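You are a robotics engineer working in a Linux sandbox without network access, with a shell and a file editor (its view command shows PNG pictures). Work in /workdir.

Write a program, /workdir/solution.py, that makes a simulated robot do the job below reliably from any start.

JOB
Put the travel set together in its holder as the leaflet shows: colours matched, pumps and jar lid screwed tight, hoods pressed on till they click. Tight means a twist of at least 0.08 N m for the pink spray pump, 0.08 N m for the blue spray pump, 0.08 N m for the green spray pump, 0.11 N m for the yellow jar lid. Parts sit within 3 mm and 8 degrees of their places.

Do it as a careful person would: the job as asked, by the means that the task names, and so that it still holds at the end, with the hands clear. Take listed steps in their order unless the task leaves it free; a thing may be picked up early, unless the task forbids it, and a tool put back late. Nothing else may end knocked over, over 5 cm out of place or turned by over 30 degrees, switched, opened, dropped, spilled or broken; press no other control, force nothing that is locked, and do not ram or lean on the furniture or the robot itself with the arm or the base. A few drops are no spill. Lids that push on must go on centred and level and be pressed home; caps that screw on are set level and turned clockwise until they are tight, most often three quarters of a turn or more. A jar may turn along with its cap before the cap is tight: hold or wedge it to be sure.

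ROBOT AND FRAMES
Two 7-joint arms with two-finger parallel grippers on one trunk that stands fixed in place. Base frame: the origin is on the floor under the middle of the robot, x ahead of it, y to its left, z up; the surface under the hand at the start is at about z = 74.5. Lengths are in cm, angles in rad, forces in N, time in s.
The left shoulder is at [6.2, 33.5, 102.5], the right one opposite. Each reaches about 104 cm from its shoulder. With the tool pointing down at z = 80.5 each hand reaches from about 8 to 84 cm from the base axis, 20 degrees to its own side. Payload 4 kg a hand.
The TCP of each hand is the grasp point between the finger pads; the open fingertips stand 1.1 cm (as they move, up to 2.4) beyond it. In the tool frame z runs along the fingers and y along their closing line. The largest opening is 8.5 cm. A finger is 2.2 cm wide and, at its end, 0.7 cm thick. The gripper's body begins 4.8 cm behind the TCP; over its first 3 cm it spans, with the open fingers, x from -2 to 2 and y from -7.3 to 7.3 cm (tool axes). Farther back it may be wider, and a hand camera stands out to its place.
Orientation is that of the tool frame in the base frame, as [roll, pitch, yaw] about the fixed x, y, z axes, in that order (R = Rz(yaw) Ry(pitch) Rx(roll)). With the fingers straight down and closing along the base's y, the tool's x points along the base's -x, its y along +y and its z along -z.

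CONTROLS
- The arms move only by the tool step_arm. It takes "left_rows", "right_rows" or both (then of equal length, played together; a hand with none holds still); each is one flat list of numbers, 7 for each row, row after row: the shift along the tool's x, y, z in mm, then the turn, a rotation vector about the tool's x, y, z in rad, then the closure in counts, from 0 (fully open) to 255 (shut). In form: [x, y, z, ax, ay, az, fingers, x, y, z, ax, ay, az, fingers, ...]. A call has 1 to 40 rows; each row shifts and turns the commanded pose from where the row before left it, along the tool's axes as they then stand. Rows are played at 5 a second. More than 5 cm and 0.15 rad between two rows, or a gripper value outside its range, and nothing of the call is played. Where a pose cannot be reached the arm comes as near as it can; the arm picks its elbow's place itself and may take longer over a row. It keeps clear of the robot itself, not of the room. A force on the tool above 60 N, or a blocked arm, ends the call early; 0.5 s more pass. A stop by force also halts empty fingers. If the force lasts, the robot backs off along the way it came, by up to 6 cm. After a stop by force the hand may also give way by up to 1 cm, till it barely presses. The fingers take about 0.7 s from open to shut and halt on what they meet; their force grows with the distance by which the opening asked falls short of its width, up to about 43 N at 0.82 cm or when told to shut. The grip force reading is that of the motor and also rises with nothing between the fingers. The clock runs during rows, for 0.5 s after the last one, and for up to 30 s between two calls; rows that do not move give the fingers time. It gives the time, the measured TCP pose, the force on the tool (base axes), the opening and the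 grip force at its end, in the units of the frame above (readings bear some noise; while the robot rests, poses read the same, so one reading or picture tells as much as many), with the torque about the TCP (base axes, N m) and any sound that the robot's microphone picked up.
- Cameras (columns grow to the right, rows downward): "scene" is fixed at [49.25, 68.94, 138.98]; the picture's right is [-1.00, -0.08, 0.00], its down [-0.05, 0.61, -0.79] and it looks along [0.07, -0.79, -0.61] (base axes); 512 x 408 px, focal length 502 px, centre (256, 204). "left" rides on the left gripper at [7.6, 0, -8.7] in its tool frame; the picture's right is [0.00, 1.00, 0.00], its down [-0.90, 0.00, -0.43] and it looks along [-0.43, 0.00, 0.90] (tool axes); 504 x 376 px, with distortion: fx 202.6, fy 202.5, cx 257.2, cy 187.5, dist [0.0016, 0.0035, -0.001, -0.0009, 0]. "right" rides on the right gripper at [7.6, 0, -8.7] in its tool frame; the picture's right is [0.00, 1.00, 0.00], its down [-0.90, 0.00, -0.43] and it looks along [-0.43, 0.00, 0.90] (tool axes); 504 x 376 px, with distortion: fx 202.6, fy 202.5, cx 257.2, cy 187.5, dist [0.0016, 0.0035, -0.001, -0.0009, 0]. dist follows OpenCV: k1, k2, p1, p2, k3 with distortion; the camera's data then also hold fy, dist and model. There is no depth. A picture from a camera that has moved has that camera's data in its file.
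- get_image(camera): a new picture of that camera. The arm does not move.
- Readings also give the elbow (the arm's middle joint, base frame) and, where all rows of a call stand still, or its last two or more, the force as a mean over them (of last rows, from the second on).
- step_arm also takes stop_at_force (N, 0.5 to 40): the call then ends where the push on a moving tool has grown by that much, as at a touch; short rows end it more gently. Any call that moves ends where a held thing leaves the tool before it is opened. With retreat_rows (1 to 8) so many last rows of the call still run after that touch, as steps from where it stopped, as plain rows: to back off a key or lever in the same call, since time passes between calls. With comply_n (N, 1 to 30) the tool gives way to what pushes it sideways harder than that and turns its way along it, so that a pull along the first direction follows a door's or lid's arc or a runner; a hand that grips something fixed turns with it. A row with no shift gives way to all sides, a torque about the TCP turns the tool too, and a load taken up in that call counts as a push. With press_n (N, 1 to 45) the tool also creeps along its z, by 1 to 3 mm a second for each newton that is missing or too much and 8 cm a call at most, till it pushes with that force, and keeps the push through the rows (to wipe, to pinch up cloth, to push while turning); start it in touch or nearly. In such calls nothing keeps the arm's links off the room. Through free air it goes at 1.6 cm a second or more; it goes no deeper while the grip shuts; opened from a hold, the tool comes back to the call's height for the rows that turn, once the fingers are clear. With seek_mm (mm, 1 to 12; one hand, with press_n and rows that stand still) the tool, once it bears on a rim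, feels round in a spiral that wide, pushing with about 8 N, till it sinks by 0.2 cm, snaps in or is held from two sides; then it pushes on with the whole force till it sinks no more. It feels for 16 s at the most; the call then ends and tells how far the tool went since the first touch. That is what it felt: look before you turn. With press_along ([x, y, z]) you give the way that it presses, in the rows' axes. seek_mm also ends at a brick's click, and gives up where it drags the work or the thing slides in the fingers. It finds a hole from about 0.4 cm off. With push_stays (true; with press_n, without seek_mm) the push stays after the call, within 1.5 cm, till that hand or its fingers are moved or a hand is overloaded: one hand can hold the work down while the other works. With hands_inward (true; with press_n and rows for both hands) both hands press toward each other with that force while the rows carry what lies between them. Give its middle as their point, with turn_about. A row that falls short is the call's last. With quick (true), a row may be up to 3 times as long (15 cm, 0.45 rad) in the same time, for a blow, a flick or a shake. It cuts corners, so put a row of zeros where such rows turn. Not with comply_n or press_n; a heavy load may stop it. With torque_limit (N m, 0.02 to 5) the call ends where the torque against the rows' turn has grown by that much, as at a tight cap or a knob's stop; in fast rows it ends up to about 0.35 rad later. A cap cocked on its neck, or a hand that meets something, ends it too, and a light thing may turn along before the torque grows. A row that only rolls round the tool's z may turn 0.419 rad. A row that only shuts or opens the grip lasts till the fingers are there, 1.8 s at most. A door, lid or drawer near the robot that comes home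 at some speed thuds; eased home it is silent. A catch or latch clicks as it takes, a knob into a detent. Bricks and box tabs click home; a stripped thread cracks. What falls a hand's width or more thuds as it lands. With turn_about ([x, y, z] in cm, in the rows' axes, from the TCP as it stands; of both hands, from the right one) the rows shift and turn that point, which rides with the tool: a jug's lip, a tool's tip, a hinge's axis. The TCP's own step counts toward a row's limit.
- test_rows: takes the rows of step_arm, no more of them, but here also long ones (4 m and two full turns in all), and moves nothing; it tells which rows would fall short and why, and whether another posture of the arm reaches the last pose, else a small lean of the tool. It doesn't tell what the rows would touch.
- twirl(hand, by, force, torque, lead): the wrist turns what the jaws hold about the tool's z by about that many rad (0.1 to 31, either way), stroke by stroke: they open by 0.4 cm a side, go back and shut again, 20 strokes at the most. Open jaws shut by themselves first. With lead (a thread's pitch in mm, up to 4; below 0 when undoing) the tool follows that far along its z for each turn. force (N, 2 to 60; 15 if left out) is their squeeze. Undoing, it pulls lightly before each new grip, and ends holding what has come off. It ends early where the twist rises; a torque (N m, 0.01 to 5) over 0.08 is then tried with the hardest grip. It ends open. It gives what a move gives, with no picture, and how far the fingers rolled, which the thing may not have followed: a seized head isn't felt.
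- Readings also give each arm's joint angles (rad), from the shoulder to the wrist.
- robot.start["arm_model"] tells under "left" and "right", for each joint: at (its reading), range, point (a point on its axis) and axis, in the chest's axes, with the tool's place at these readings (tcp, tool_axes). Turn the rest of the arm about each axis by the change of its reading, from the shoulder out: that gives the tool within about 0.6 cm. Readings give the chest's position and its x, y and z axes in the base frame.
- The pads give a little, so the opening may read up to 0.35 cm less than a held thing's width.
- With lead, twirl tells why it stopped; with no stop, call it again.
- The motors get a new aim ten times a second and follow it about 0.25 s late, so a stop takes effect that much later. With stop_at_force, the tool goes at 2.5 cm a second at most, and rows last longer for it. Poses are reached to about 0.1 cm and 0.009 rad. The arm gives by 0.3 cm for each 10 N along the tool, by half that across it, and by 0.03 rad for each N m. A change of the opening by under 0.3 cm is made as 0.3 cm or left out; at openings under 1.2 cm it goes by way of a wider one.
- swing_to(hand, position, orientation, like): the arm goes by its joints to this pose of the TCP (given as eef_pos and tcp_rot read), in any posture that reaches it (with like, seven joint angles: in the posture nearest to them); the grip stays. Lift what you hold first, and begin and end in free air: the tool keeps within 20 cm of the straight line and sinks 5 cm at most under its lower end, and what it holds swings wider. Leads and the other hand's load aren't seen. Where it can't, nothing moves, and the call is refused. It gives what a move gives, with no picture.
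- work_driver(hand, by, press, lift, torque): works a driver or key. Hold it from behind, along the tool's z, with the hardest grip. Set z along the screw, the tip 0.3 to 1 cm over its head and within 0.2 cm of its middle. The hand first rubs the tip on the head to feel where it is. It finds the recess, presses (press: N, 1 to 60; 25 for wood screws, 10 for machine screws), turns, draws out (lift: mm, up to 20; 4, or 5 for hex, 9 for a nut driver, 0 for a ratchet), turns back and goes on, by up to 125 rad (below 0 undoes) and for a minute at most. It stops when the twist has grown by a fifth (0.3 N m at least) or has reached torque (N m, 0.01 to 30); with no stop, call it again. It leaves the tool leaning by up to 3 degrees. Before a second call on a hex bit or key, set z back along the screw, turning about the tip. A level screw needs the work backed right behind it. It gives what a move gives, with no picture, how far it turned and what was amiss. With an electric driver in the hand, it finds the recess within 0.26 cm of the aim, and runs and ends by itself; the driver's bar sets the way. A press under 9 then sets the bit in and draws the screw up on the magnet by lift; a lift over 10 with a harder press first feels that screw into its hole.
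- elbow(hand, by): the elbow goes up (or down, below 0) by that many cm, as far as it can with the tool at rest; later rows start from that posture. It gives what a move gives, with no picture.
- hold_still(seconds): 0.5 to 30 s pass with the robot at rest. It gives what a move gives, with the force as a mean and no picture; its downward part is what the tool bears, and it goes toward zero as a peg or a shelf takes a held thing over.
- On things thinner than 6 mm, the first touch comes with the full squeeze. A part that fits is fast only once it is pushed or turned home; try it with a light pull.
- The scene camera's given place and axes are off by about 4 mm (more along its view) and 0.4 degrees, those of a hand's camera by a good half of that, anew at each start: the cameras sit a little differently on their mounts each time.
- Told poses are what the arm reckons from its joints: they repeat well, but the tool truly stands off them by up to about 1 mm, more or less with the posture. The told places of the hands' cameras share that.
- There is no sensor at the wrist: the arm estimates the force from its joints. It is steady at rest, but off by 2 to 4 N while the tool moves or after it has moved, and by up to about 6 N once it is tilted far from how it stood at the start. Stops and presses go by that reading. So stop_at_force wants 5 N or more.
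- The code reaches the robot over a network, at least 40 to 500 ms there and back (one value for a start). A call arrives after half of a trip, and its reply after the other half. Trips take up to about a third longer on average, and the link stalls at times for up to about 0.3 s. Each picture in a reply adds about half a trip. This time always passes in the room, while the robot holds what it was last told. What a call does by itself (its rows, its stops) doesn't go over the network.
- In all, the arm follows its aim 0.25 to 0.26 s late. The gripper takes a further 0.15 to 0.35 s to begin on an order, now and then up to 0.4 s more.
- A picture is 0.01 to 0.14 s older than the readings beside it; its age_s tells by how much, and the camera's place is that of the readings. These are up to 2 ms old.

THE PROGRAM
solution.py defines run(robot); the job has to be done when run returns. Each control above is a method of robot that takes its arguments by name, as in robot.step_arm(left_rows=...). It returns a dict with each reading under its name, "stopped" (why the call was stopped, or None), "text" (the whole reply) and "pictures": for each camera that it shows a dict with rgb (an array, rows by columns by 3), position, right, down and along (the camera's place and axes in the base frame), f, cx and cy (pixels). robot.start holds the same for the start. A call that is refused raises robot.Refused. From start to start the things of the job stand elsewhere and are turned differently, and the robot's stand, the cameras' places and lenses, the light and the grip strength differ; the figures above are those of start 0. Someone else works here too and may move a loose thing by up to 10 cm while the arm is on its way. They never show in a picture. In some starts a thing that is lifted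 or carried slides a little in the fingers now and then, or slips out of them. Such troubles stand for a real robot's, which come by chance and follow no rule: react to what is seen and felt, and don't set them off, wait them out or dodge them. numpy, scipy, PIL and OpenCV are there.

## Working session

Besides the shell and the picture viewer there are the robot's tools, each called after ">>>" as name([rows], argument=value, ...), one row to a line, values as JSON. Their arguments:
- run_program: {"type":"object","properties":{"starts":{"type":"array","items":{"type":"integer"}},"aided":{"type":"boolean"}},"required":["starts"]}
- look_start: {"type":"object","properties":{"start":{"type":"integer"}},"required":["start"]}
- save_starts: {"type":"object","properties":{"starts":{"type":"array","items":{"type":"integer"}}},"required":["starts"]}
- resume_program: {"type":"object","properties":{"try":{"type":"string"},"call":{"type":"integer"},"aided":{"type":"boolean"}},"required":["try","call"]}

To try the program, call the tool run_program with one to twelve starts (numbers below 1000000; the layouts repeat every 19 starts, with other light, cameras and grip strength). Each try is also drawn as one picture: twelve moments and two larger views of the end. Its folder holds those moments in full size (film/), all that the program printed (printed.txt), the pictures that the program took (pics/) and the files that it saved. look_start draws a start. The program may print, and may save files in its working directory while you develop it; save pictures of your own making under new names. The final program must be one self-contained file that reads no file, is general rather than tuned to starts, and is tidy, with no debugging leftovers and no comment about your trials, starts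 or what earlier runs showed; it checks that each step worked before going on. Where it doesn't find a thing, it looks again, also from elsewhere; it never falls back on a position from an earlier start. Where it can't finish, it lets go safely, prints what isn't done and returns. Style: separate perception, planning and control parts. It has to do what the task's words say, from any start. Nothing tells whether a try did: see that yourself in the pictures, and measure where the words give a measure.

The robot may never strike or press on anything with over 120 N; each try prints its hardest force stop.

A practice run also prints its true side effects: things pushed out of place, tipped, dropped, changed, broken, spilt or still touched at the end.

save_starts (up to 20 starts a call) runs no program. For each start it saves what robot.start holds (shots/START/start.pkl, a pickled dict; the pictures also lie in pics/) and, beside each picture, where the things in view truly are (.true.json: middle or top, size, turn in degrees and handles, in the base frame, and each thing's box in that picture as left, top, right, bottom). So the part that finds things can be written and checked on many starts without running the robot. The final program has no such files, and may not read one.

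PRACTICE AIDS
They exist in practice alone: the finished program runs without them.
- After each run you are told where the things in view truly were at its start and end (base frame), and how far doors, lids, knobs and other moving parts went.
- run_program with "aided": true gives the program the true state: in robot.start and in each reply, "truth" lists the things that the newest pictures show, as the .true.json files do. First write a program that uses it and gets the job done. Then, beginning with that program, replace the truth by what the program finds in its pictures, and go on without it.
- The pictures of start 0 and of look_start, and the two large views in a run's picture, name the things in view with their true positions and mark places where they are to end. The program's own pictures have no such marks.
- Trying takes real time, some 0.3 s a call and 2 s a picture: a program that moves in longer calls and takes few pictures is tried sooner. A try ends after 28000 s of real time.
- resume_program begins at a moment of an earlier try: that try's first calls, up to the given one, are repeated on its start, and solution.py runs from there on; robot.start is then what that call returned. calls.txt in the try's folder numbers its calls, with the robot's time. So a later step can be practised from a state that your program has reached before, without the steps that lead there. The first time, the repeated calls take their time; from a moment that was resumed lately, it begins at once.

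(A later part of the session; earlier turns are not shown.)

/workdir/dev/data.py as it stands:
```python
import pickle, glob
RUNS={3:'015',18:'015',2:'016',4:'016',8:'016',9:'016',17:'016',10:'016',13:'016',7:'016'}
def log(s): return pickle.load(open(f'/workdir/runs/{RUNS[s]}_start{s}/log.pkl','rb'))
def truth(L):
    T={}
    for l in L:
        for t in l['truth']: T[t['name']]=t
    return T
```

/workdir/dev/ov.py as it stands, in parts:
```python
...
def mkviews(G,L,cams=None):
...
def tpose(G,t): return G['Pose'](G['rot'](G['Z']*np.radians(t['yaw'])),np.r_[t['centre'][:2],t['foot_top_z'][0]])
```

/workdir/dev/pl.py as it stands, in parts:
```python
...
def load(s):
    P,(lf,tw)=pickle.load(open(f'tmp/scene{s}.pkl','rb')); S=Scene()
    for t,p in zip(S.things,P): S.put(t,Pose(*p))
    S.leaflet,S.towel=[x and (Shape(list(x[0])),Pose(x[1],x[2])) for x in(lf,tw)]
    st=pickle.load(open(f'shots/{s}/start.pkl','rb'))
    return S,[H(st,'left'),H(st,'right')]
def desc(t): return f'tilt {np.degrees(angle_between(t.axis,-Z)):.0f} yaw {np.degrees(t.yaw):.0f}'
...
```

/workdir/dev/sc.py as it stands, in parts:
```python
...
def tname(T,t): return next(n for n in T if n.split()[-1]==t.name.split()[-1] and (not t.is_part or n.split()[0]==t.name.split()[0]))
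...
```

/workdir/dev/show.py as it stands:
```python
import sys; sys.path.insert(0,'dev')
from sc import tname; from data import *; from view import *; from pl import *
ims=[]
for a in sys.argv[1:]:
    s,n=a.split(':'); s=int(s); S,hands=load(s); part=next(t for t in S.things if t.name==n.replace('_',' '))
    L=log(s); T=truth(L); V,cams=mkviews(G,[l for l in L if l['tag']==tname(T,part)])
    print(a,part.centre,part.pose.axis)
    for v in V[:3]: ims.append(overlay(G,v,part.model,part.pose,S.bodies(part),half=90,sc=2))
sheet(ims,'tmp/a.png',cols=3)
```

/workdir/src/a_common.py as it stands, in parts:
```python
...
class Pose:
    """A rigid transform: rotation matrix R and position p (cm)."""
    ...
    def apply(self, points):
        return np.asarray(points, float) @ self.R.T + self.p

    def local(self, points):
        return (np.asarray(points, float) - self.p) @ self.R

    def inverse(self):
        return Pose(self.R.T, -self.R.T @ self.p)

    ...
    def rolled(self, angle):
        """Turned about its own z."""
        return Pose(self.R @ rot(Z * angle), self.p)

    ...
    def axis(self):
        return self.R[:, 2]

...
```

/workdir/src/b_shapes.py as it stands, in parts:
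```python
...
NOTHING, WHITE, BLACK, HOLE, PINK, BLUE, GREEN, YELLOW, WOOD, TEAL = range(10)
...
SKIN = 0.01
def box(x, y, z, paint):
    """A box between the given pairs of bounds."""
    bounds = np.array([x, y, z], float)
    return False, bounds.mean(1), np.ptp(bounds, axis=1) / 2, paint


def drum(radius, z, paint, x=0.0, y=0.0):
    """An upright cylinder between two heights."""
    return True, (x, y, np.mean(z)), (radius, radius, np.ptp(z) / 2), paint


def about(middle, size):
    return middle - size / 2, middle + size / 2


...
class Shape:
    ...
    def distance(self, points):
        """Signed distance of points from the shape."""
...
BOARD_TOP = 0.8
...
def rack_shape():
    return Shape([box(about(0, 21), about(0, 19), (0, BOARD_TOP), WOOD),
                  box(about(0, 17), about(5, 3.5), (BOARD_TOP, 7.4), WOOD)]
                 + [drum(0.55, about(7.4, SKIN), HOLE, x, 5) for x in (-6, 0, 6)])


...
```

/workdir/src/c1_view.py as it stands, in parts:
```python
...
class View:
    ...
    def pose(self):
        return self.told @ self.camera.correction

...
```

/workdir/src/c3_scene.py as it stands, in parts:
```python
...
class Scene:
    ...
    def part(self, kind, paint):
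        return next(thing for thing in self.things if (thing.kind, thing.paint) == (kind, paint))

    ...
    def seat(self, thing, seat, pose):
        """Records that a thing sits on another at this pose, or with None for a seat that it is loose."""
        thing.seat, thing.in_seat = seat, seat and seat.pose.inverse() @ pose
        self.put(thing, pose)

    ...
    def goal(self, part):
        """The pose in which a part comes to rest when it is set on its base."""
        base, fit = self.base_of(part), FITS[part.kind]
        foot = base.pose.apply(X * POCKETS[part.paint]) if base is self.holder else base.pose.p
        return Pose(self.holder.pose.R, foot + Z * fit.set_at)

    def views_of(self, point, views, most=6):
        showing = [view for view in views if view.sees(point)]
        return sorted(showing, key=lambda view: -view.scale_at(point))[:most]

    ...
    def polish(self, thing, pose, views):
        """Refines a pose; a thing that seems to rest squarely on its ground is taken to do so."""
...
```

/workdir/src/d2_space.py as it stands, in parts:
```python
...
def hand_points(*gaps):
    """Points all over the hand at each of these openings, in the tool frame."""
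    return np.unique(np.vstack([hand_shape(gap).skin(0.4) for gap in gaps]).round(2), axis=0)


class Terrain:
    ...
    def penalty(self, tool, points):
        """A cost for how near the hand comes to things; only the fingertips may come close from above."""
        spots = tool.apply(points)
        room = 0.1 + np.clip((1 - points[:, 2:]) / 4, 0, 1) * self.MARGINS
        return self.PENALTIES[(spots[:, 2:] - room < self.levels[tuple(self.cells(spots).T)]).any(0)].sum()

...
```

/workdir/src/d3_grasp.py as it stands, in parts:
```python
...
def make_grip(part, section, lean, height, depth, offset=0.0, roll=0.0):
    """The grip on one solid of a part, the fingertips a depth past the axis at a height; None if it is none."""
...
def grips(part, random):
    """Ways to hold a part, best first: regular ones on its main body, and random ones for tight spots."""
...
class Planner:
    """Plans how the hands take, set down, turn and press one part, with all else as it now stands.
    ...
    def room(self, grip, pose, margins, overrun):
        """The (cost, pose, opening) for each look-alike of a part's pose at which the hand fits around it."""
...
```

```bash
cd /workdir && python - <<'E'
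import re
p='src/b_shapes.py'; s=open(p).read()
s=s.replace("box(about(0, 17), about(5, 3.5), (BOARD_TOP, 7.4), WOOD)]","box(about(0, 17), about(4.5, 3.4), (BOARD_TOP, 7.4), WOOD)]")
s=s.replace("[drum(0.55, about(7.4, SKIN), HOLE, x, 5) for x in (-6, 0, 6)]","[drum(0.58, about(7.4, SKIN), HOLE, x, 4.5) for x in (-6, 0, 6)]")
open(p,'w').write(s)
E
cat > /tmp/fix.py <<'E'
import sys,pickle; sys.path.insert(0,'dev')
from sc import tname; from data import *; from pl import *
for s in RUNS:
    P,rest=pickle.load(open(f'tmp/scene{s}.pkl','rb'))
    S,h=load(s); L=log(s); T=truth(L); V,cams=mkviews(G,L[:8])
    CAL=pickle.load(open('tmp/cal.pkl','rb'))
    for k in cams: cams[k].correction=Pose(*CAL[s,k])
    t=S.things[1]; r,p=S.polish(t,t.pose,S.views_of(t.centre,V)); r,p=S.polish(t,p,S.views_of(t.centre,V))
    tp=tpose(G,T[tname(T,t)])
    print(s,round(r,2),(t.pose.p-tp.p)*10,(p.p-tp.p)*10,np.degrees(p.yaw-tp.yaw).round(1))
    P=list(P); P[1]=(p.R,p.p); pickle.dump((P,rest),open(f'tmp/scene{s}.pkl','wb'))
E
python /tmp/fix.py && python dev/pl.py 17 10
```

```text
3 1.8 [ 0. -1. -0.] [ 0.1 -1.  -0. ] 0.2
18 1.85 [-1.4 -1.4 -0. ] [ 0.9 -1.4  0. ] 0.2
2 1.65 [-0.4 -1.5 -0. ] [-0.1 -1.5 -0. ] -0.3
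4 1.66 [-1.1  0.5 -0. ] [-1.   0.6 -0. ] 0.1
8 1.75 [-0.2 -1.9 -0. ] [-0.1 -1.8  0. ] -0.1
9 1.53 [ 0.3  1.2 -0. ] [ 1.8  1.4 -0. ] -0.2
17 1.78 [-3.  -1.1 -0. ] [-0.5 -1.1 -0. ] -0.0
10 1.54 [-0.2  0.8 -0. ] [-0.  1. -0.] -0.5
13 1.68 [ 0.9  0.9 -0. ] [ 1.5  1.1 -0. ] 0.2
7 1.77 [-3.9 -0.6 -0. ] [-0.8 -0.1  0. ] -0.2
== 17
pink pump     ptilt  90 0.1 1.2 NO PLAN | left 107 by 150
blue pump     ptilt 116 0.1 2.9 l c8.6 w2.5+1.9 tip 0.5,0.06 tilt 15 yaw 153 sl 0.01 RELAY [40.8 -1.  75.8] [-1.  0.  0.] | left 102 by 150
== 10
blue pump     ptilt  90 0.1 1.1 r c7.9 w2.5+1.9 tip 0.4,0.85 tilt 30 yaw -126 sl 0.00 -> 2.6 tilt 60 yaw -100 | left 112 by 150
green pump    ptilt  90 0.1 1.1 l c7.6 w2.5+0.7 tip 0.4,0.85 tilt 30 yaw 2 sl 0.00 -> 2.3 tilt 60 yaw 66 | left 112 by 150
pink hood     ptilt   0 0.1 2.5 r c7.2 w2.3+1.9 tip 0.5,0.54 tilt 16 yaw -2 sl 0.00 -> 1.1 tilt 16 yaw -110 | right
```

View /workdir/start0/pics/000_scene.png

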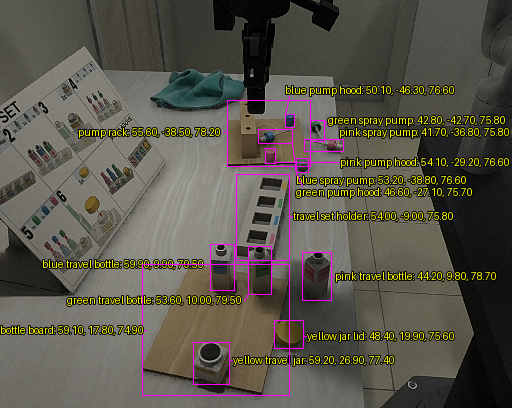

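```bash
cd /workdir && python dev/show.py 17:pink_pump && cat > /tmp/t.py <<'E'
import sys; sys.path.insert(0,'dev')
from pl import *
S,hands=load(17); part=S.part('pump',PINK); rack=S.things[1]
for t in S.things:
    if t.kind in('pump','hood'): print(t.name, rack.pose.local(t.centre), rack.pose.R.T@t.pose.axis)
print(rack.pose.p, np.degrees(rack.pose.yaw))
E
python /tmp/t.py
```

```text
17:pink_pump [ 42.6 -28.7  76.6] [ 0. -1. -0.]
pink pump [4.6 1.2 2.1] [1. 0. 0.]
blue pump [ -3.5 -10.4   1.7] [-0.4 -0.8 -0.4]
green pump [-14.5  -8.4   1.3] [-0.6  0.8 -0. ]
pink hood [10.3  1.7  2.1] [-0.  0.  1.]
blue hood [ -2.8 -13.    1.3] [ 0.  -0.1  1. ]
green hood [-12.3   7.    1.3] [-0.  0.  1.]
[ 41.5 -24.1  74.5] -90.02089066210712
```

View /workdir/tmp/a.png

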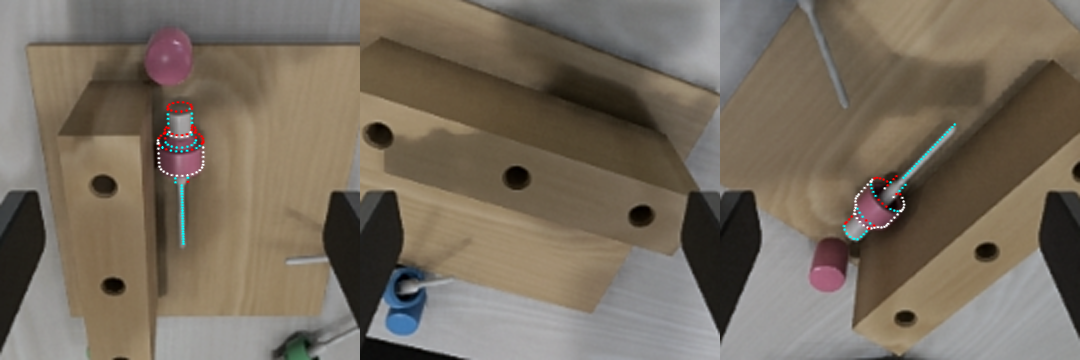

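```bash
cd /workdir && cat > /tmp/t.py <<'E'
import sys; sys.path.insert(0,'dev')
from pl import *
S,hands=load(17); part=S.part('pump',PINK); rack=S.things[1]
for t in S.things[3:7]: S.seat(t,S.holder,S.goal(t))
pl=Planner(S,hands,part,0.0)
ways=grips(part,S.random)
print(len(ways), {w:sum(g.width==w for g in ways) for w in set(g.width for g in ways)})
n=0
for g in ways:
    r=pl.room(g,part.pose,(0.7,1.2,1.9),0)
    if r: print(round(g.cost,1),g.width,[(round(c,1),round(o,1),desc(v@g.held.inverse())) for c,v,o in r]); n+=1
print(n)
print(rack.pose.local(part.pose.apply([[0,0,0],[0,0,-6]]))*10)
for sl in (25,30,35,40):
  for sg in (1,-1):
    g=make_grip(part,4,np.pi/2,-2.8,0.3)
    v=part.pose.rolled(np.arctan2(part.pose.R[2,1],part.pose.R[2,0]))
    for k in (0,np.pi):
        tool=v.rolled(k+sg*np.radians(sl))@g.held.inverse()
        if tool.axis[2]<0:
            pts=hand_points(g.width,g.width+0.7); d=rack.model.shape.distance(rack.pose.local(tool.apply(pts)))
            print(sl,sg,pl.terrain.penalty(tool,pts),round(d.min(),2),pts[d.argmin()])
E
python /tmp/t.py
```

```text
542 {np.float64(0.4): np.int64(142), np.float64(1.3): np.int64(22), np.float64(2.54): np.int64(365), np.float64(0.74): np.int64(13)}
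0
[[ 36.4  11.5  20.7]
 [-23.6  10.4  20.7]]Traceback (most recent call last):
  File "/tmp/t.py", line 19, in <module>
    tool=v.rolled(k+sg*np.radians(sl))@g.held.inverse()
                                       ^^^^^^
AttributeError: 'NoneType' object has no attribute 'held'
```

```bash
cd /workdir && sed -i 's/-2.8,0.3/-3.2,0.3/' /tmp/t.py && python /tmp/t.py
```

```text
542 {np.float64(0.4): np.int64(142), np.float64(1.3): np.int64(22), np.float64(2.54): np.int64(365), np.float64(0.74): np.int64(13)}
0
[[ 36.4  11.5  20.7]
 [-23.6  10.4  20.7]]
25 1 inf -0.2 [ 1.9 -3.6 -1.1]
25 -1 inf -1.63 [ 1.9 -1.8 -1.9]
30 1 inf 0.2 [ 1.9 -3.6 -1.1]
30 -1 inf -1.7 [ 1.9 -1.2 -2.6]
35 1 inf 0.24 [-1.1  1.4  2.5]
35 -1 inf -1.7 [-1.1 -2.  -1. ]
40 1 inf 0.16 [-1.1  1.4  2.5]
40 -1 inf -1.68 [-1.9 -0.6 -2.6]
```

```bash
cd /workdir && for f in dev/e5.py dev/e6.py dev/e7.py; do echo "#### $f"; cat $f; done; for r in 011 012 013 014; do echo "== $r"; cut -c1-260 runs/${r}_start0/printed.txt | tail -42; done
```

```text
#### dev/e5.py
START=0
def ya(r):
    T={t['name']:t for t in r['truth']}
    try: return 'h %d b %d p %d rel %d z %.1f'%(T['travel set holder']['yaw'],T['green travel bottle']['yaw'],T['green spray pump']['yaw'],(T['green spray pump']['yaw']-T['green travel bottle']['yaw']+180)%360-180,T['green spray pump']['centre'][2])
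    except KeyError: return '?'
def ex(r): return {k[:30]:str(v)[:60] for k,v in r.items() if not k.startswith(('left_','right_','chest')) and k not in('text','truth','pictures','clock','stopped') and 'joints allow' not in k and v is not None} or ''
def run(robot):
    L,R=arms(robot)
    R.grip(3.8); R.line(D(30,[53.8,-11.05,85.1])); R.line(D(30,[53.8,-11.05,85.1]))
    R.show(R.grip(0),'grip'); print(ya(R.pic()))
    R.show(R.call('step_arm',right_rows=[0,0,0,0,0,0,255]*5,press_n=15),'press')
    for i in range(24):
        r=R.call('step_arm',right_rows=[0,0,0,0,0,0.03 if i>7 else 0.015,255]*2,press_n=15); print('%.1f %s'%(np.degrees(R.pose.yaw),ya(r)),r['right_force'][2],r['right_torque'][2],ex(r))
#### dev/e6.py
START=0
def ex(r): return {k[:30]:str(v)[:60] for k,v in r.items() if not k.startswith(('left_','right_','chest')) and k not in('text','truth','pictures','clock','stopped') and 'joints allow' not in k and v is not None} or ''
def run(robot):
    L,R=arms(robot)
    print(R.pose.p)
    R.grip(3.8); R.line(R.pose.shifted(12*Z)); R.pic('tight')
    u=heading(np.radians(-79)); c=np.array([46.6,-27.1,75.7])
    th=np.radians(45); Rg=leanR(u,Z,th)
    tip=c+Z*(-0.95+0.78)+u*(0.78-0.4)
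    G=Pose(Rg,tip-Rg[:,2]*tipz(2.4))
    R.travel(G.shifted(14*Z),zmin=97); R.pic('pre'); R.line(G.shifted(4*Z)); R.pic('pre'); R.line(G,step=1.5)
    R.show(R.grip(0),'grip'); R.tru('green hood',tag='grip')
    R.line(G.shifted(18*Z)); R.tru('green hood',tag='lift')
    off=G.local(c)
    R2=leanR(-Z,heading(np.radians(-160)),th)
    top=np.array([53.8,-11.0,85.75])
    tgt=lambda dz: Pose(R2,top+Z*dz-R2@off)
    R.travel(tgt(8),zmin=95); R.line(tgt(2.2)); R.tru('green hood','green spray',tag='over')
    R.show(R.line(tgt(-1.5),step=0.2,stop_at_force=6),'in'); R.tru('green hood','green spray',tag='in')
    R.grip(3.6); R.tru('green hood','green spray',tag='rel')
    P=R.pose; R.line(P.shifted(-4*P.axis)); R.line(R.pose.shifted(6*Z))
    R.travel(D(-6,top+9*Z)); R.grip(0); R.tru('green hood','green spray',tag='top')
    R.show(R.line(D(-6,top+1.5*Z),step=0.5,stop_at_force=6),'touch'); R.tru('green hood','green spray')
    for f in [4,8,12,16,20,26,32,40]:
        r=R.call('step_arm',right_rows=[0,0,0,0,0,0,255]*4,press_n=f); R.show(r,'press %d'%f); R.tru('green hood',r=r)
    R.line(R.pose.shifted(8*Z)); R.tru('green hood','green spray',tag='done'); R.pic('s','scene')
    save()
#### dev/e7.py
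START=0
def ex(r): return [k[:17] for k,v in r.items() if not k.startswith(('left_','right_','chest')) and k not in('text','truth','pictures','clock','stopped') and 'joints allow' not in k and v is not None] or ''
def ya(r):
    T={t['name']:t for t in r['truth']}
    try: return 'h %d j %d l %d z %.1f'%(T['travel set holder']['yaw'],T['yellow travel jar']['yaw'],T['yellow jar lid']['yaw'],T['yellow jar lid']['centre'][2])
    except KeyError: return '?'
def run(robot):
    L,R=arms(robot)
    j=np.array([53.23,-17.17,79.3]); L.pic()
    # free-air false stops with the other arm
    for lim in [0.15,0.2,0.25,0.3]:
        n=0
        for k in range(4):
            r=R.call('step_arm',right_rows=[0,0,0,0,0,0.1,0]*15,torque_limit=lim); n+=bool(r['stopped'])
            R.line(D(-6+20*k,[40+k,-40,100-k]))
        print(lim,'false',n)
    for i in range(9):
        zs=[L.pose.p[2]]
        L.grip(0); zs.append(L.pose.p[2])
        L.call('step_arm',left_rows=[0,0,0,0,0,0,255]*3,press_n=12); zs.append(L.pose.p[2])
        r=L.call('step_arm',left_rows=[0,0,0,0,0,0.07,255]*20,press_n=12,torque_limit=0.35); zs.append(L.pose.p[2])
        s='%d yaw %.0f %s F %s Tz %s %s'%(i,np.degrees(L.pose.yaw),ya(r),L.get('force')[2],L.get('torque')[2],ex(r))
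        L.call('hold_still',seconds=0.5); s+=' F2 %s'%L.get('force')[2]
        L.grip(5.2); zs.append(L.pose.p[2]); z=81.6-0.04*i; L.line(D(-56,[j[0],j[1],z]))
        print(s,np.round(zs,2))
    L.line(L.pose.shifted(10*Z)); L.tru('lid','yellow travel',tag='end')
    save()
== 011
grip t 240.7 p [53.82, -11.04, 85.06] F [2.1, 1.0, -1.1] Tz -0.06 gap 2.52 gf 42.7 
h -96 b -95 p -156 rel -61 z 80.9
press t 242.7 p [53.88, -11.02, 85.06] F [-2.2, -0.7, 15.3] Tz -0.03 gap 2.52 gf 42.7 
28.5 h -96 b -97 p -158 rel -61 z 80.9 16.5 0.07 
27.0 h -96 b -97 p -160 rel -63 z 80.9 14.9 0.13 
25.5 h -96 b -97 p -161 rel -64 z 80.9 16.4 0.25 
23.7 h -96 b -98 p -162 rel -64 z 80.9 15.5 0.27 
22.2 h -96 b -98 p -162 rel -64 z 80.9 12.1 0.48 
20.4 h -96 b -99 p -162 rel -63 z 80.9 14.6 0.43 
18.8 h -96 b -99 p -162 rel -63 z 80.9 15.1 0.43 
17.0 h -96 b -99 p -162 rel -63 z 80.9 13.3 0.43 
13.4 h -96 b -99 p -162 rel -63 z 80.9 14.3 0.18 
9.9 h -96 b -99 p -162 rel -63 z 80.9 15.3 0.19 
6.4 h -96 b -99 p -162 rel -63 z 80.9 14.5 0.16 
3.2 h -96 b -99 p -162 rel -63 z 80.9 13.6 0.28 
-0.1 h -96 b -99 p -162 rel -63 z 80.9 12.3 0.48 
-3.3 h -96 b -99 p -162 rel -63 z 80.9 15.2 0.47 
-7.2 h -96 b -99 p -162 rel -63 z 80.9 13.4 0.39 
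-10.8 h -96 b -99 p -162 rel -63 z 80.9 14.5 0.28 
-13.7 h -96 b -99 p -162 rel -63 z 80.9 15.3 0.42 
-17.7 h -96 b -99 p -162 rel -63 z 80.9 15.2 0.4 
-21.1 h -96 b -99 p -162 rel -63 z 80.9 13.8 0.39 
-24.2 h -96 b -99 p -162 rel -63 z 80.9 15.6 0.35 
-27.5 h -96 b -99 p -162 rel -63 z 80.9 15.8 0.46 
-31.0 h -96 b -99 p -162 rel -63 z 80.9 16.2 0.59 
-34.5 h -96 b -99 p -162 rel -63 z 80.9 15.9 0.51 
-37.8 h -96 b -99 p -162 rel -63 z 80.9 16.1 0.48 
== 012
[ 54.15 -11.3   84.58]
grip t 280.6 p [46.4, -25.74, 77.27] F [0.2, 2.7, 1.7] Tz -0.14 gap 2.32 gf 43.0 
   T green pump hood [46.7, -27.1, 75.7] -169.0 90
   T green pump hood [46.6, -27.2, 93.7] -168.0 90
   T green spray pump [53.8, -11.0, 80.9] -162.0 0
   T green pump hood [53.8, -10.9, 87.8] 57.0 0
STOP t 297.6 p [52.33, -11.48, 86.62] F [0.1, 1.0, 2.5] Tz -0.03 gap 2.32 gf 43.1 {'stopped in row 18 (right hand)': "the force on the tool changed by as much as was asked; the commanded pose now lies on the row's line, as far along as the tool got"}
in t 297.6 p [52.33, -11.48, 86.62] F [0.1, 1.0, 2.5] Tz -0.03 gap 2.32 gf 43.1 {'stopped in row 18 (right hand)': "the force on the tool changed by as much as was asked; the commanded pose now lies on the row's line, as far along as the tool got"}
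   T green spray pump [53.8, -11.0, 80.9] -161.0 1
   T green pump hood [53.8, -10.9, 85.2] 57.0 0
   T green spray pump [53.8, -11.0, 80.9] -161.0 0
   T green pump hood [53.8, -11.0, 85.2] 54.0 0
   T green spray pump [53.8, -11.0, 80.9] -161.0 0
   T green pump hood [53.8, -11.0, 85.2] 54.0 0
STOP t 313.9 p [53.86, -11.01, 88.86] F [1.1, 0.6, 2.5] Tz -0.19 gap 0.0 gf 32.6 {'stopped in row 14 (right hand)': "the force on the tool changed by as much as was asked; the commanded pose now lies on the row's line, as far along as the tool got"}
touch t 313.9 p [53.86, -11.01, 88.86] F [1.1, 0.6, 2.5] Tz -0.19 gap 0.0 gf 32.6 {'stopped in row 14 (right hand)': "the force on the tool changed by as much as was asked; the commanded pose now lies on the row's line, as far along as the tool got"}
   T green spray pump [53.8, -11.0, 80.9] -161.0 0
   T green pump hood [53.8, -11.0, 85.2] 54.0 0
press 4 t 315.6 p [53.87, -10.99, 88.85] F [0.9, 0.5, 3.8] Tz -0.18 gap 0.0 gf 32.9 
   T green pump hood [53.8, -11.0, 85.2] 54.0 0
press 8 t 317.1 p [53.91, -10.96, 88.83] F [-0.2, -0.1, 8.5] Tz -0.19 gap 0.0 gf 33.1 
   T green pump hood [53.9, -11.0, 85.2] 54.0 1
press 12 t 318.6 p [53.9, -10.94, 88.8] F [-0.2, -0.5, 11.5] Tz -0.18 gap 0.0 gf 32.6 
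   T green pump hood [53.9, -11.0, 85.2] 54.0 1
press 16 t 320.1 p [53.91, -10.87, 88.74] F [-0.4, 0.8, 15.6] Tz -0.18 gap 0.0 gf 32.9 
   T green pump hood [53.9, -11.0, 85.1] 54.0 3
press 20 t 321.6 p [53.89, -10.95, 88.7] F [-1.9, -0.1, 19.7] Tz -0.16 gap 0.0 gf 32.9 {'heard': 'snap'}
   T green pump hood [53.9, -11.0, 85.1] 54.0 1
press 26 t 323.1 p [53.93, -10.9, 88.68] F [-3.1, -0.7, 26.2] Tz -0.13 gap 0.0 gf 33.5 
   T green pump hood [53.9, -10.9, 85.1] 54.0 1
press 32 t 324.5 p [54.0, -10.87, 88.68] F [-4.6, -1.4, 32.7] Tz -0.13 gap 0.0 gf 33.3 
   T green pump hood [54.0, -10.9, 85.1] 54.0 1
press 40 t 326.0 p [54.01, -10.86, 88.67] F [-6.7, -1.3, 40.1] Tz -0.15 gap 0.0 gf 32.4 
   T green pump hood [54.0, -10.9, 85.1] 54.0 1
   T green spray pump [53.9, -11.0, 80.9] -159.0 0
   T green pump hood [53.9, -11.0, 85.1] 54.0 0
== 013
grip t 337.4 p [48.05, 19.91, 77.54] F [1.0, 2.5, 0.1] Tz 0.02 gap 4.17 gf 42.3 
   T yellow jar lid [48.4, 19.9, 89.5] 30.0 12
   T yellow travel jar [53.2, -17.2, 77.1] 174.0 0
   T yellow jar lid [53.3, -17.1, 80.9] 162.0 1
STOP t 348.9 p [53.23, -17.17, 81.57] F [0.2, 0.0, 1.4] Tz 0.15 gap 4.17 gf 42.4 {'stopped in row 11 (left hand)': "the force on the tool changed by as much as was asked; the commanded pose now lies on the row's line, as far along as the tool got"}
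[ 53.23 -17.17  81.57]
   T yellow travel jar [53.3, -17.2, 77.2] 174.0 0
   T yellow jar lid [53.3, -17.2, 79.6] 162.0 0
0 yaw -136 z 81.47 h -96 j 174 l 82 z 79.5 tilt 0 [-0.1, 1.0, 11.6] 0.17 0.22 
1 yaw -61 z 80.65 h -96 j 176 l 77 z 79.5 tilt 0 [-0.4, 1.5, 2.0] 0.02 -0.08 {'stopped in row 3 (left hand)': 'the torque grew by the amount asked; the commanded'}
2 yaw -111 z 80.67 h -96 j 174 l 22 z 79.4 tilt 0 [1.2, 0.0, 0.5] 0.09 0.06 {'stopped in row 15 (left hand)': 'the torque grew by the amount asked; the commanded'}
3 yaw -77 z 80.66 h -96 j 175 l 1 z 79.4 tilt 0 [-0.2, 1.0, 0.9] 0.1 0.0 {'stopped in row 7 (left hand)': 'the torque grew by the amount asked; the commanded'}
4 yaw -60 z 80.66 h -96 j 176 l -3 z 79.4 tilt 0 [-0.4, 2.1, 0.8] -0.05 -0.01 {'stopped in row 3 (left hand)': 'the torque grew by the amount asked; the commanded'}
5 yaw -59 z 80.65 h -96 j 176 l -7 z 79.4 tilt 0 [-0.3, 1.9, -1.1] 0.14 0.0 {'stopped in row 3 (left hand)': 'the torque grew by the amount asked; the commanded'}
6 yaw -68 z 80.67 h -96 j 175 l -20 z 79.4 tilt 0 [0.1, 1.5, 1.0] 0.04 0.04 {'stopped in row 4 (left hand)': 'the torque grew by the amount asked; the commanded'}
7 yaw -66 z 80.67 h -96 j 175 l -31 z 79.4 tilt 0 [0.4, 0.8, 0.1] -0.08 0.07 {'stopped in row 3 (left hand)': 'the torque grew by the amount asked; the commanded'}
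8 yaw -66 z 80.66 h -96 j 175 l -41 z 79.4 tilt 0 [-0.2, 1.2, -0.4] -0.07 0.13 {'stopped in row 3 (left hand)': 'the torque grew by the amount asked; the commanded'}
9 yaw -58 z 80.67 h -96 j 175 l -43 z 79.4 tilt 0 [0.1, 1.0, 0.0] 0.05 0.07 {'stopped in row 3 (left hand)': 'the torque grew by the amount asked; the commanded'}
10 yaw -59 z 80.68 h -96 j 175 l -47 z 79.4 tilt 0 [-0.1, 2.5, 0.7] 0.1 -0.05 {'stopped in row 3 (left hand)': 'the torque grew by the amount asked; the commanded'}
11 yaw -65 z 80.68 h -96 j 176 l -56 z 79.4 tilt 0 [-1.2, 1.7, 1.7] 0.02 -0.12 {'stopped in row 4 (left hand)': 'the torque grew by the amount asked; the commanded'}
   T yellow travel jar [53.3, -17.3, 77.1] 176.0 0
   T yellow jar lid [53.3, -17.3, 79.4] -56.0 0
== 014
0.15 false 2
0.2 false 0
0.25 false 0
0.3 false 0
0 yaw -136 h -96 j 174 l 82 z 79.5 F 11.7 Tz 0.07  F2 11.2 [81.58 81.58 81.56 81.48 81.48]
1 yaw -136 h -96 j 174 l 3 z 79.4 F 12.2 Tz 0.02  F2 12.2 [80.73 80.77 80.75 80.68 80.69]
2 yaw -82 h -96 j 174 l -23 z 79.4 F 0.5 Tz 0.06 ['stopped in row 8 '] F2 0.0 [80.56 80.66 80.65 80.66 80.66]
3 yaw -136 h -96 j 174 l -103 z 79.3 F 10.4 Tz 0.14  F2 10.7 [81.48 81.49 81.49 81.42 81.41]
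4 yaw -113 h -96 j 176 l -159 z 79.3 F 1.2 Tz 0.01 ['stopped in row 16'] F2 0.8 [80.59 80.72 80.71 80.67 80.67]
5 yaw -136 h -96 j 174 l 120 z 79.2 F 12.2 Tz 0.1  F2 12.1 [81.47 81.46 81.44 81.37 81.37]
6 yaw -66 h -96 j 174 l 109 z 79.2 F 1.5 Tz 0.09 ['stopped in row 4 '] F2 0.8 [80.46 80.65 80.65 80.66 80.66]
7 yaw -136 h -96 j 174 l 30 z 79.1 F 12.3 Tz -0.08  F2 12.7 [81.4  81.37 81.37 81.3  81.3 ]
8 yaw -65 h -96 j 174 l 23 z 79.1 F 1.7 Tz 0.04 ['stopped in row 3 '] F2 1.3 [80.43 80.65 80.65 80.65 80.64]
   T yellow travel jar [53.3, -17.3, 77.1] 174.0 0
   T yellow jar lid [53.3, -17.3, 79.1] 23.0 0
```

```bash
cd /workdir && ls runs/012_start0 runs/012_start0/pics | head -50; head -c 1500 runs/012_start0/calls.txt; echo; cat runs/012_start0/pics/$(ls runs/012_start0/pics | grep json | tail -1) | head -c 700; df -h /workdir | tail -1; python - <<'E'
import pickle,glob
for s in range(19):
    st=pickle.load(open(f'shots/{s}/start.pkl','rb')); print(s,st['left_eef_pos'],st['right_eef_pos'],st['chest position'])
E
```

```text
runs/012_start0:
calls.txt
film
film.png
log.pkl
pics
printed.txt
solution.py

runs/012_start0/pics:
178_right.json
178_right.png
180_right.json
180_right.png
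182_right.json
182_right.png
185_right.json
185_right.png
187_right.json
187_right.png
191_right.json
191_right.png
193_right.json
193_right.png
195_right.json
195_right.png
201_right.json
201_right.png
203_right.json
203_right.png
214_right.json
214_right.png
215_scene.json
215_scene.png
1 1.9 s step_arm
2 3.6 s hold_still
3 4.5 s step_arm
4 5.4 s step_arm
5 6.3 s step_arm
6 7.2 s step_arm
7 8.2 s step_arm
8 9.7 s step_arm
9 11.2 s step_arm
10 12.6 s step_arm
11 14.1 s step_arm
12 14.2 s get_image
13 16.3 s step_arm
14 17.3 s step_arm
15 17.5 s get_image
16 20.3 s step_arm
17 20.6 s get_image
18 22.0 s step_arm
19 23.3 s step_arm
20 23.4 s get_image
21 25.6 s step_arm
22 27.1 s step_arm
23 28.6 s step_arm
24 30.6 s step_arm
25 32.0 s step_arm
26 32.2 s get_image
27 35.4 s step_arm
28 36.5 s step_arm
29 36.7 s get_image
30 39.0 s step_arm
31 40.3 s step_arm
32 41.6 s step_arm
33 41.7 s get_image
34 45.7 s step_arm
35 47.5 s step_arm
36 49.6 s step_arm
37 51.1 s step_arm
38 52.6 s step_arm
39 54.3 s step_arm
40 56.2 s step_arm
41 57.7 s step_arm
42 60.3 s step_arm
43 61.6 s step_arm
44 63.3 s step_arm
45 63.5 s get_image
46 66.5 s step_arm
47 68.7 s step_arm
48 77.5 s step_arm
49 78.4 s step_arm
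50 78.5 s get_image
51 80.3 s step_arm
52 82.3 s step_arm
53 82.5 s get_image
54 84.4 s step_arm
55 84.6 s get_image
56 90.0 s step_arm
57 91.3 s step_arm
58 91.5 s get_image
59 91.8 s get_image
60 94.3 s step_arm
61 94.5 s get_image
62 99.9 s step_arm
63 100.1 s get_image
64 101.5 s step_arm
65 101.7 s get_image
66 103.1 s step_arm
67 104.4 s step_arm
68 110.9 s step_arm
69 111.8 s step_arm
70 113.0 s step_arm
71 114.7 s step_arm
72 115.8 s step_arm
73 116.0 s get_image
74 134.5 s twirl
75 134.7 s get_image
76 153.0 s twirl
77 153.2 s get_image
78 171.0 s twirl
79 171.
{"position": [49.25, 68.94, 138.98], "right": [-0.9966, -0.0827, 0.0], "down": [-0.0508, 0.6125, -0.7888], "along": [0.0652, -0.7861, -0.6146], "f": 502.0, "cx": 256.0, "cy": 204.0, "age_s": 0.083}/dev/vda        252G  2.0G   80G   3% /
0 [53.93, 6.51, 109.82] [43.32, -42.44, 106.57] [-0.02, 0.0, 102.49]
1 [51.49, 17.34, 103.82] [50.42, -20.29, 99.89] [-0.01, 0.01, 102.47]
2 [43.91, 13.74, 104.61] [50.71, -28.84, 99.25] [-0.0, -0.01, 102.48]
3 [53.32, 10.38, 100.99] [43.54, -32.53, 106.8] [-0.01, -0.03, 102.48]
4 [42.4, 17.86, 108.88] [46.52, -28.06, 108.84] [-0.01, -0.01, 102.48]
5 [45.49, 7.01, 105.23] [49.31, -45.14, 109.48] [-0.0, -0.0, 102.46]
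6 [52.79, 13.02, 99.01] [45.87, -29.22, 107.51] [0.0, 0.0, 102.5]
7 [54.2, 3.97, 109.08] [48.49, -39.77, 101.46] [-0.02, -0.01, 102.48]
8 [51.51, 17.25, 103.74] [43.33, -15.62, 106.55] [-0.0, 0.01, 102.48]
9 [44.94, 9.55, 105.12] [48.58, -24.31, 107.23] [-0.0, -0.0, 102.48]
10 [43.5, 14.93, 107.42] [39.88, -22.9, 109.83] [-0.01, -0.0, 102.47]
11 [45.48, -6.82, 109.9] [45.71, -61.81, 102.28] [-0.01, 0.01, 102.48]
12 [37.64, 1.31, 99.13] [47.09, -41.46, 101.35] [0.01, 0.0, 102.46]
13 [37.56, 1.0, 102.45] [45.98, -43.43, 103.75] [0.01, -0.0, 102.48]
14 [51.92, 16.07, 102.75] [45.3, -30.07, 108.14] [-0.0, 0.0, 102.47]
15 [44.45, 11.61, 109.24] [48.76, -24.25, 102.02] [0.01, -0.01, 102.49]
16 [37.46, 3.41, 102.72] [42.59, -33.87, 108.49] [0.01, 0.0, 102.49]
17 [47.41, 26.59, 106.7] [43.86, -13.87, 105.0] [-0.0, 0.0, 102.48]
18 [53.74, 7.54, 104.01] [49.78, -43.15, 109.11] [-0.0, -0.0, 102.47]
```

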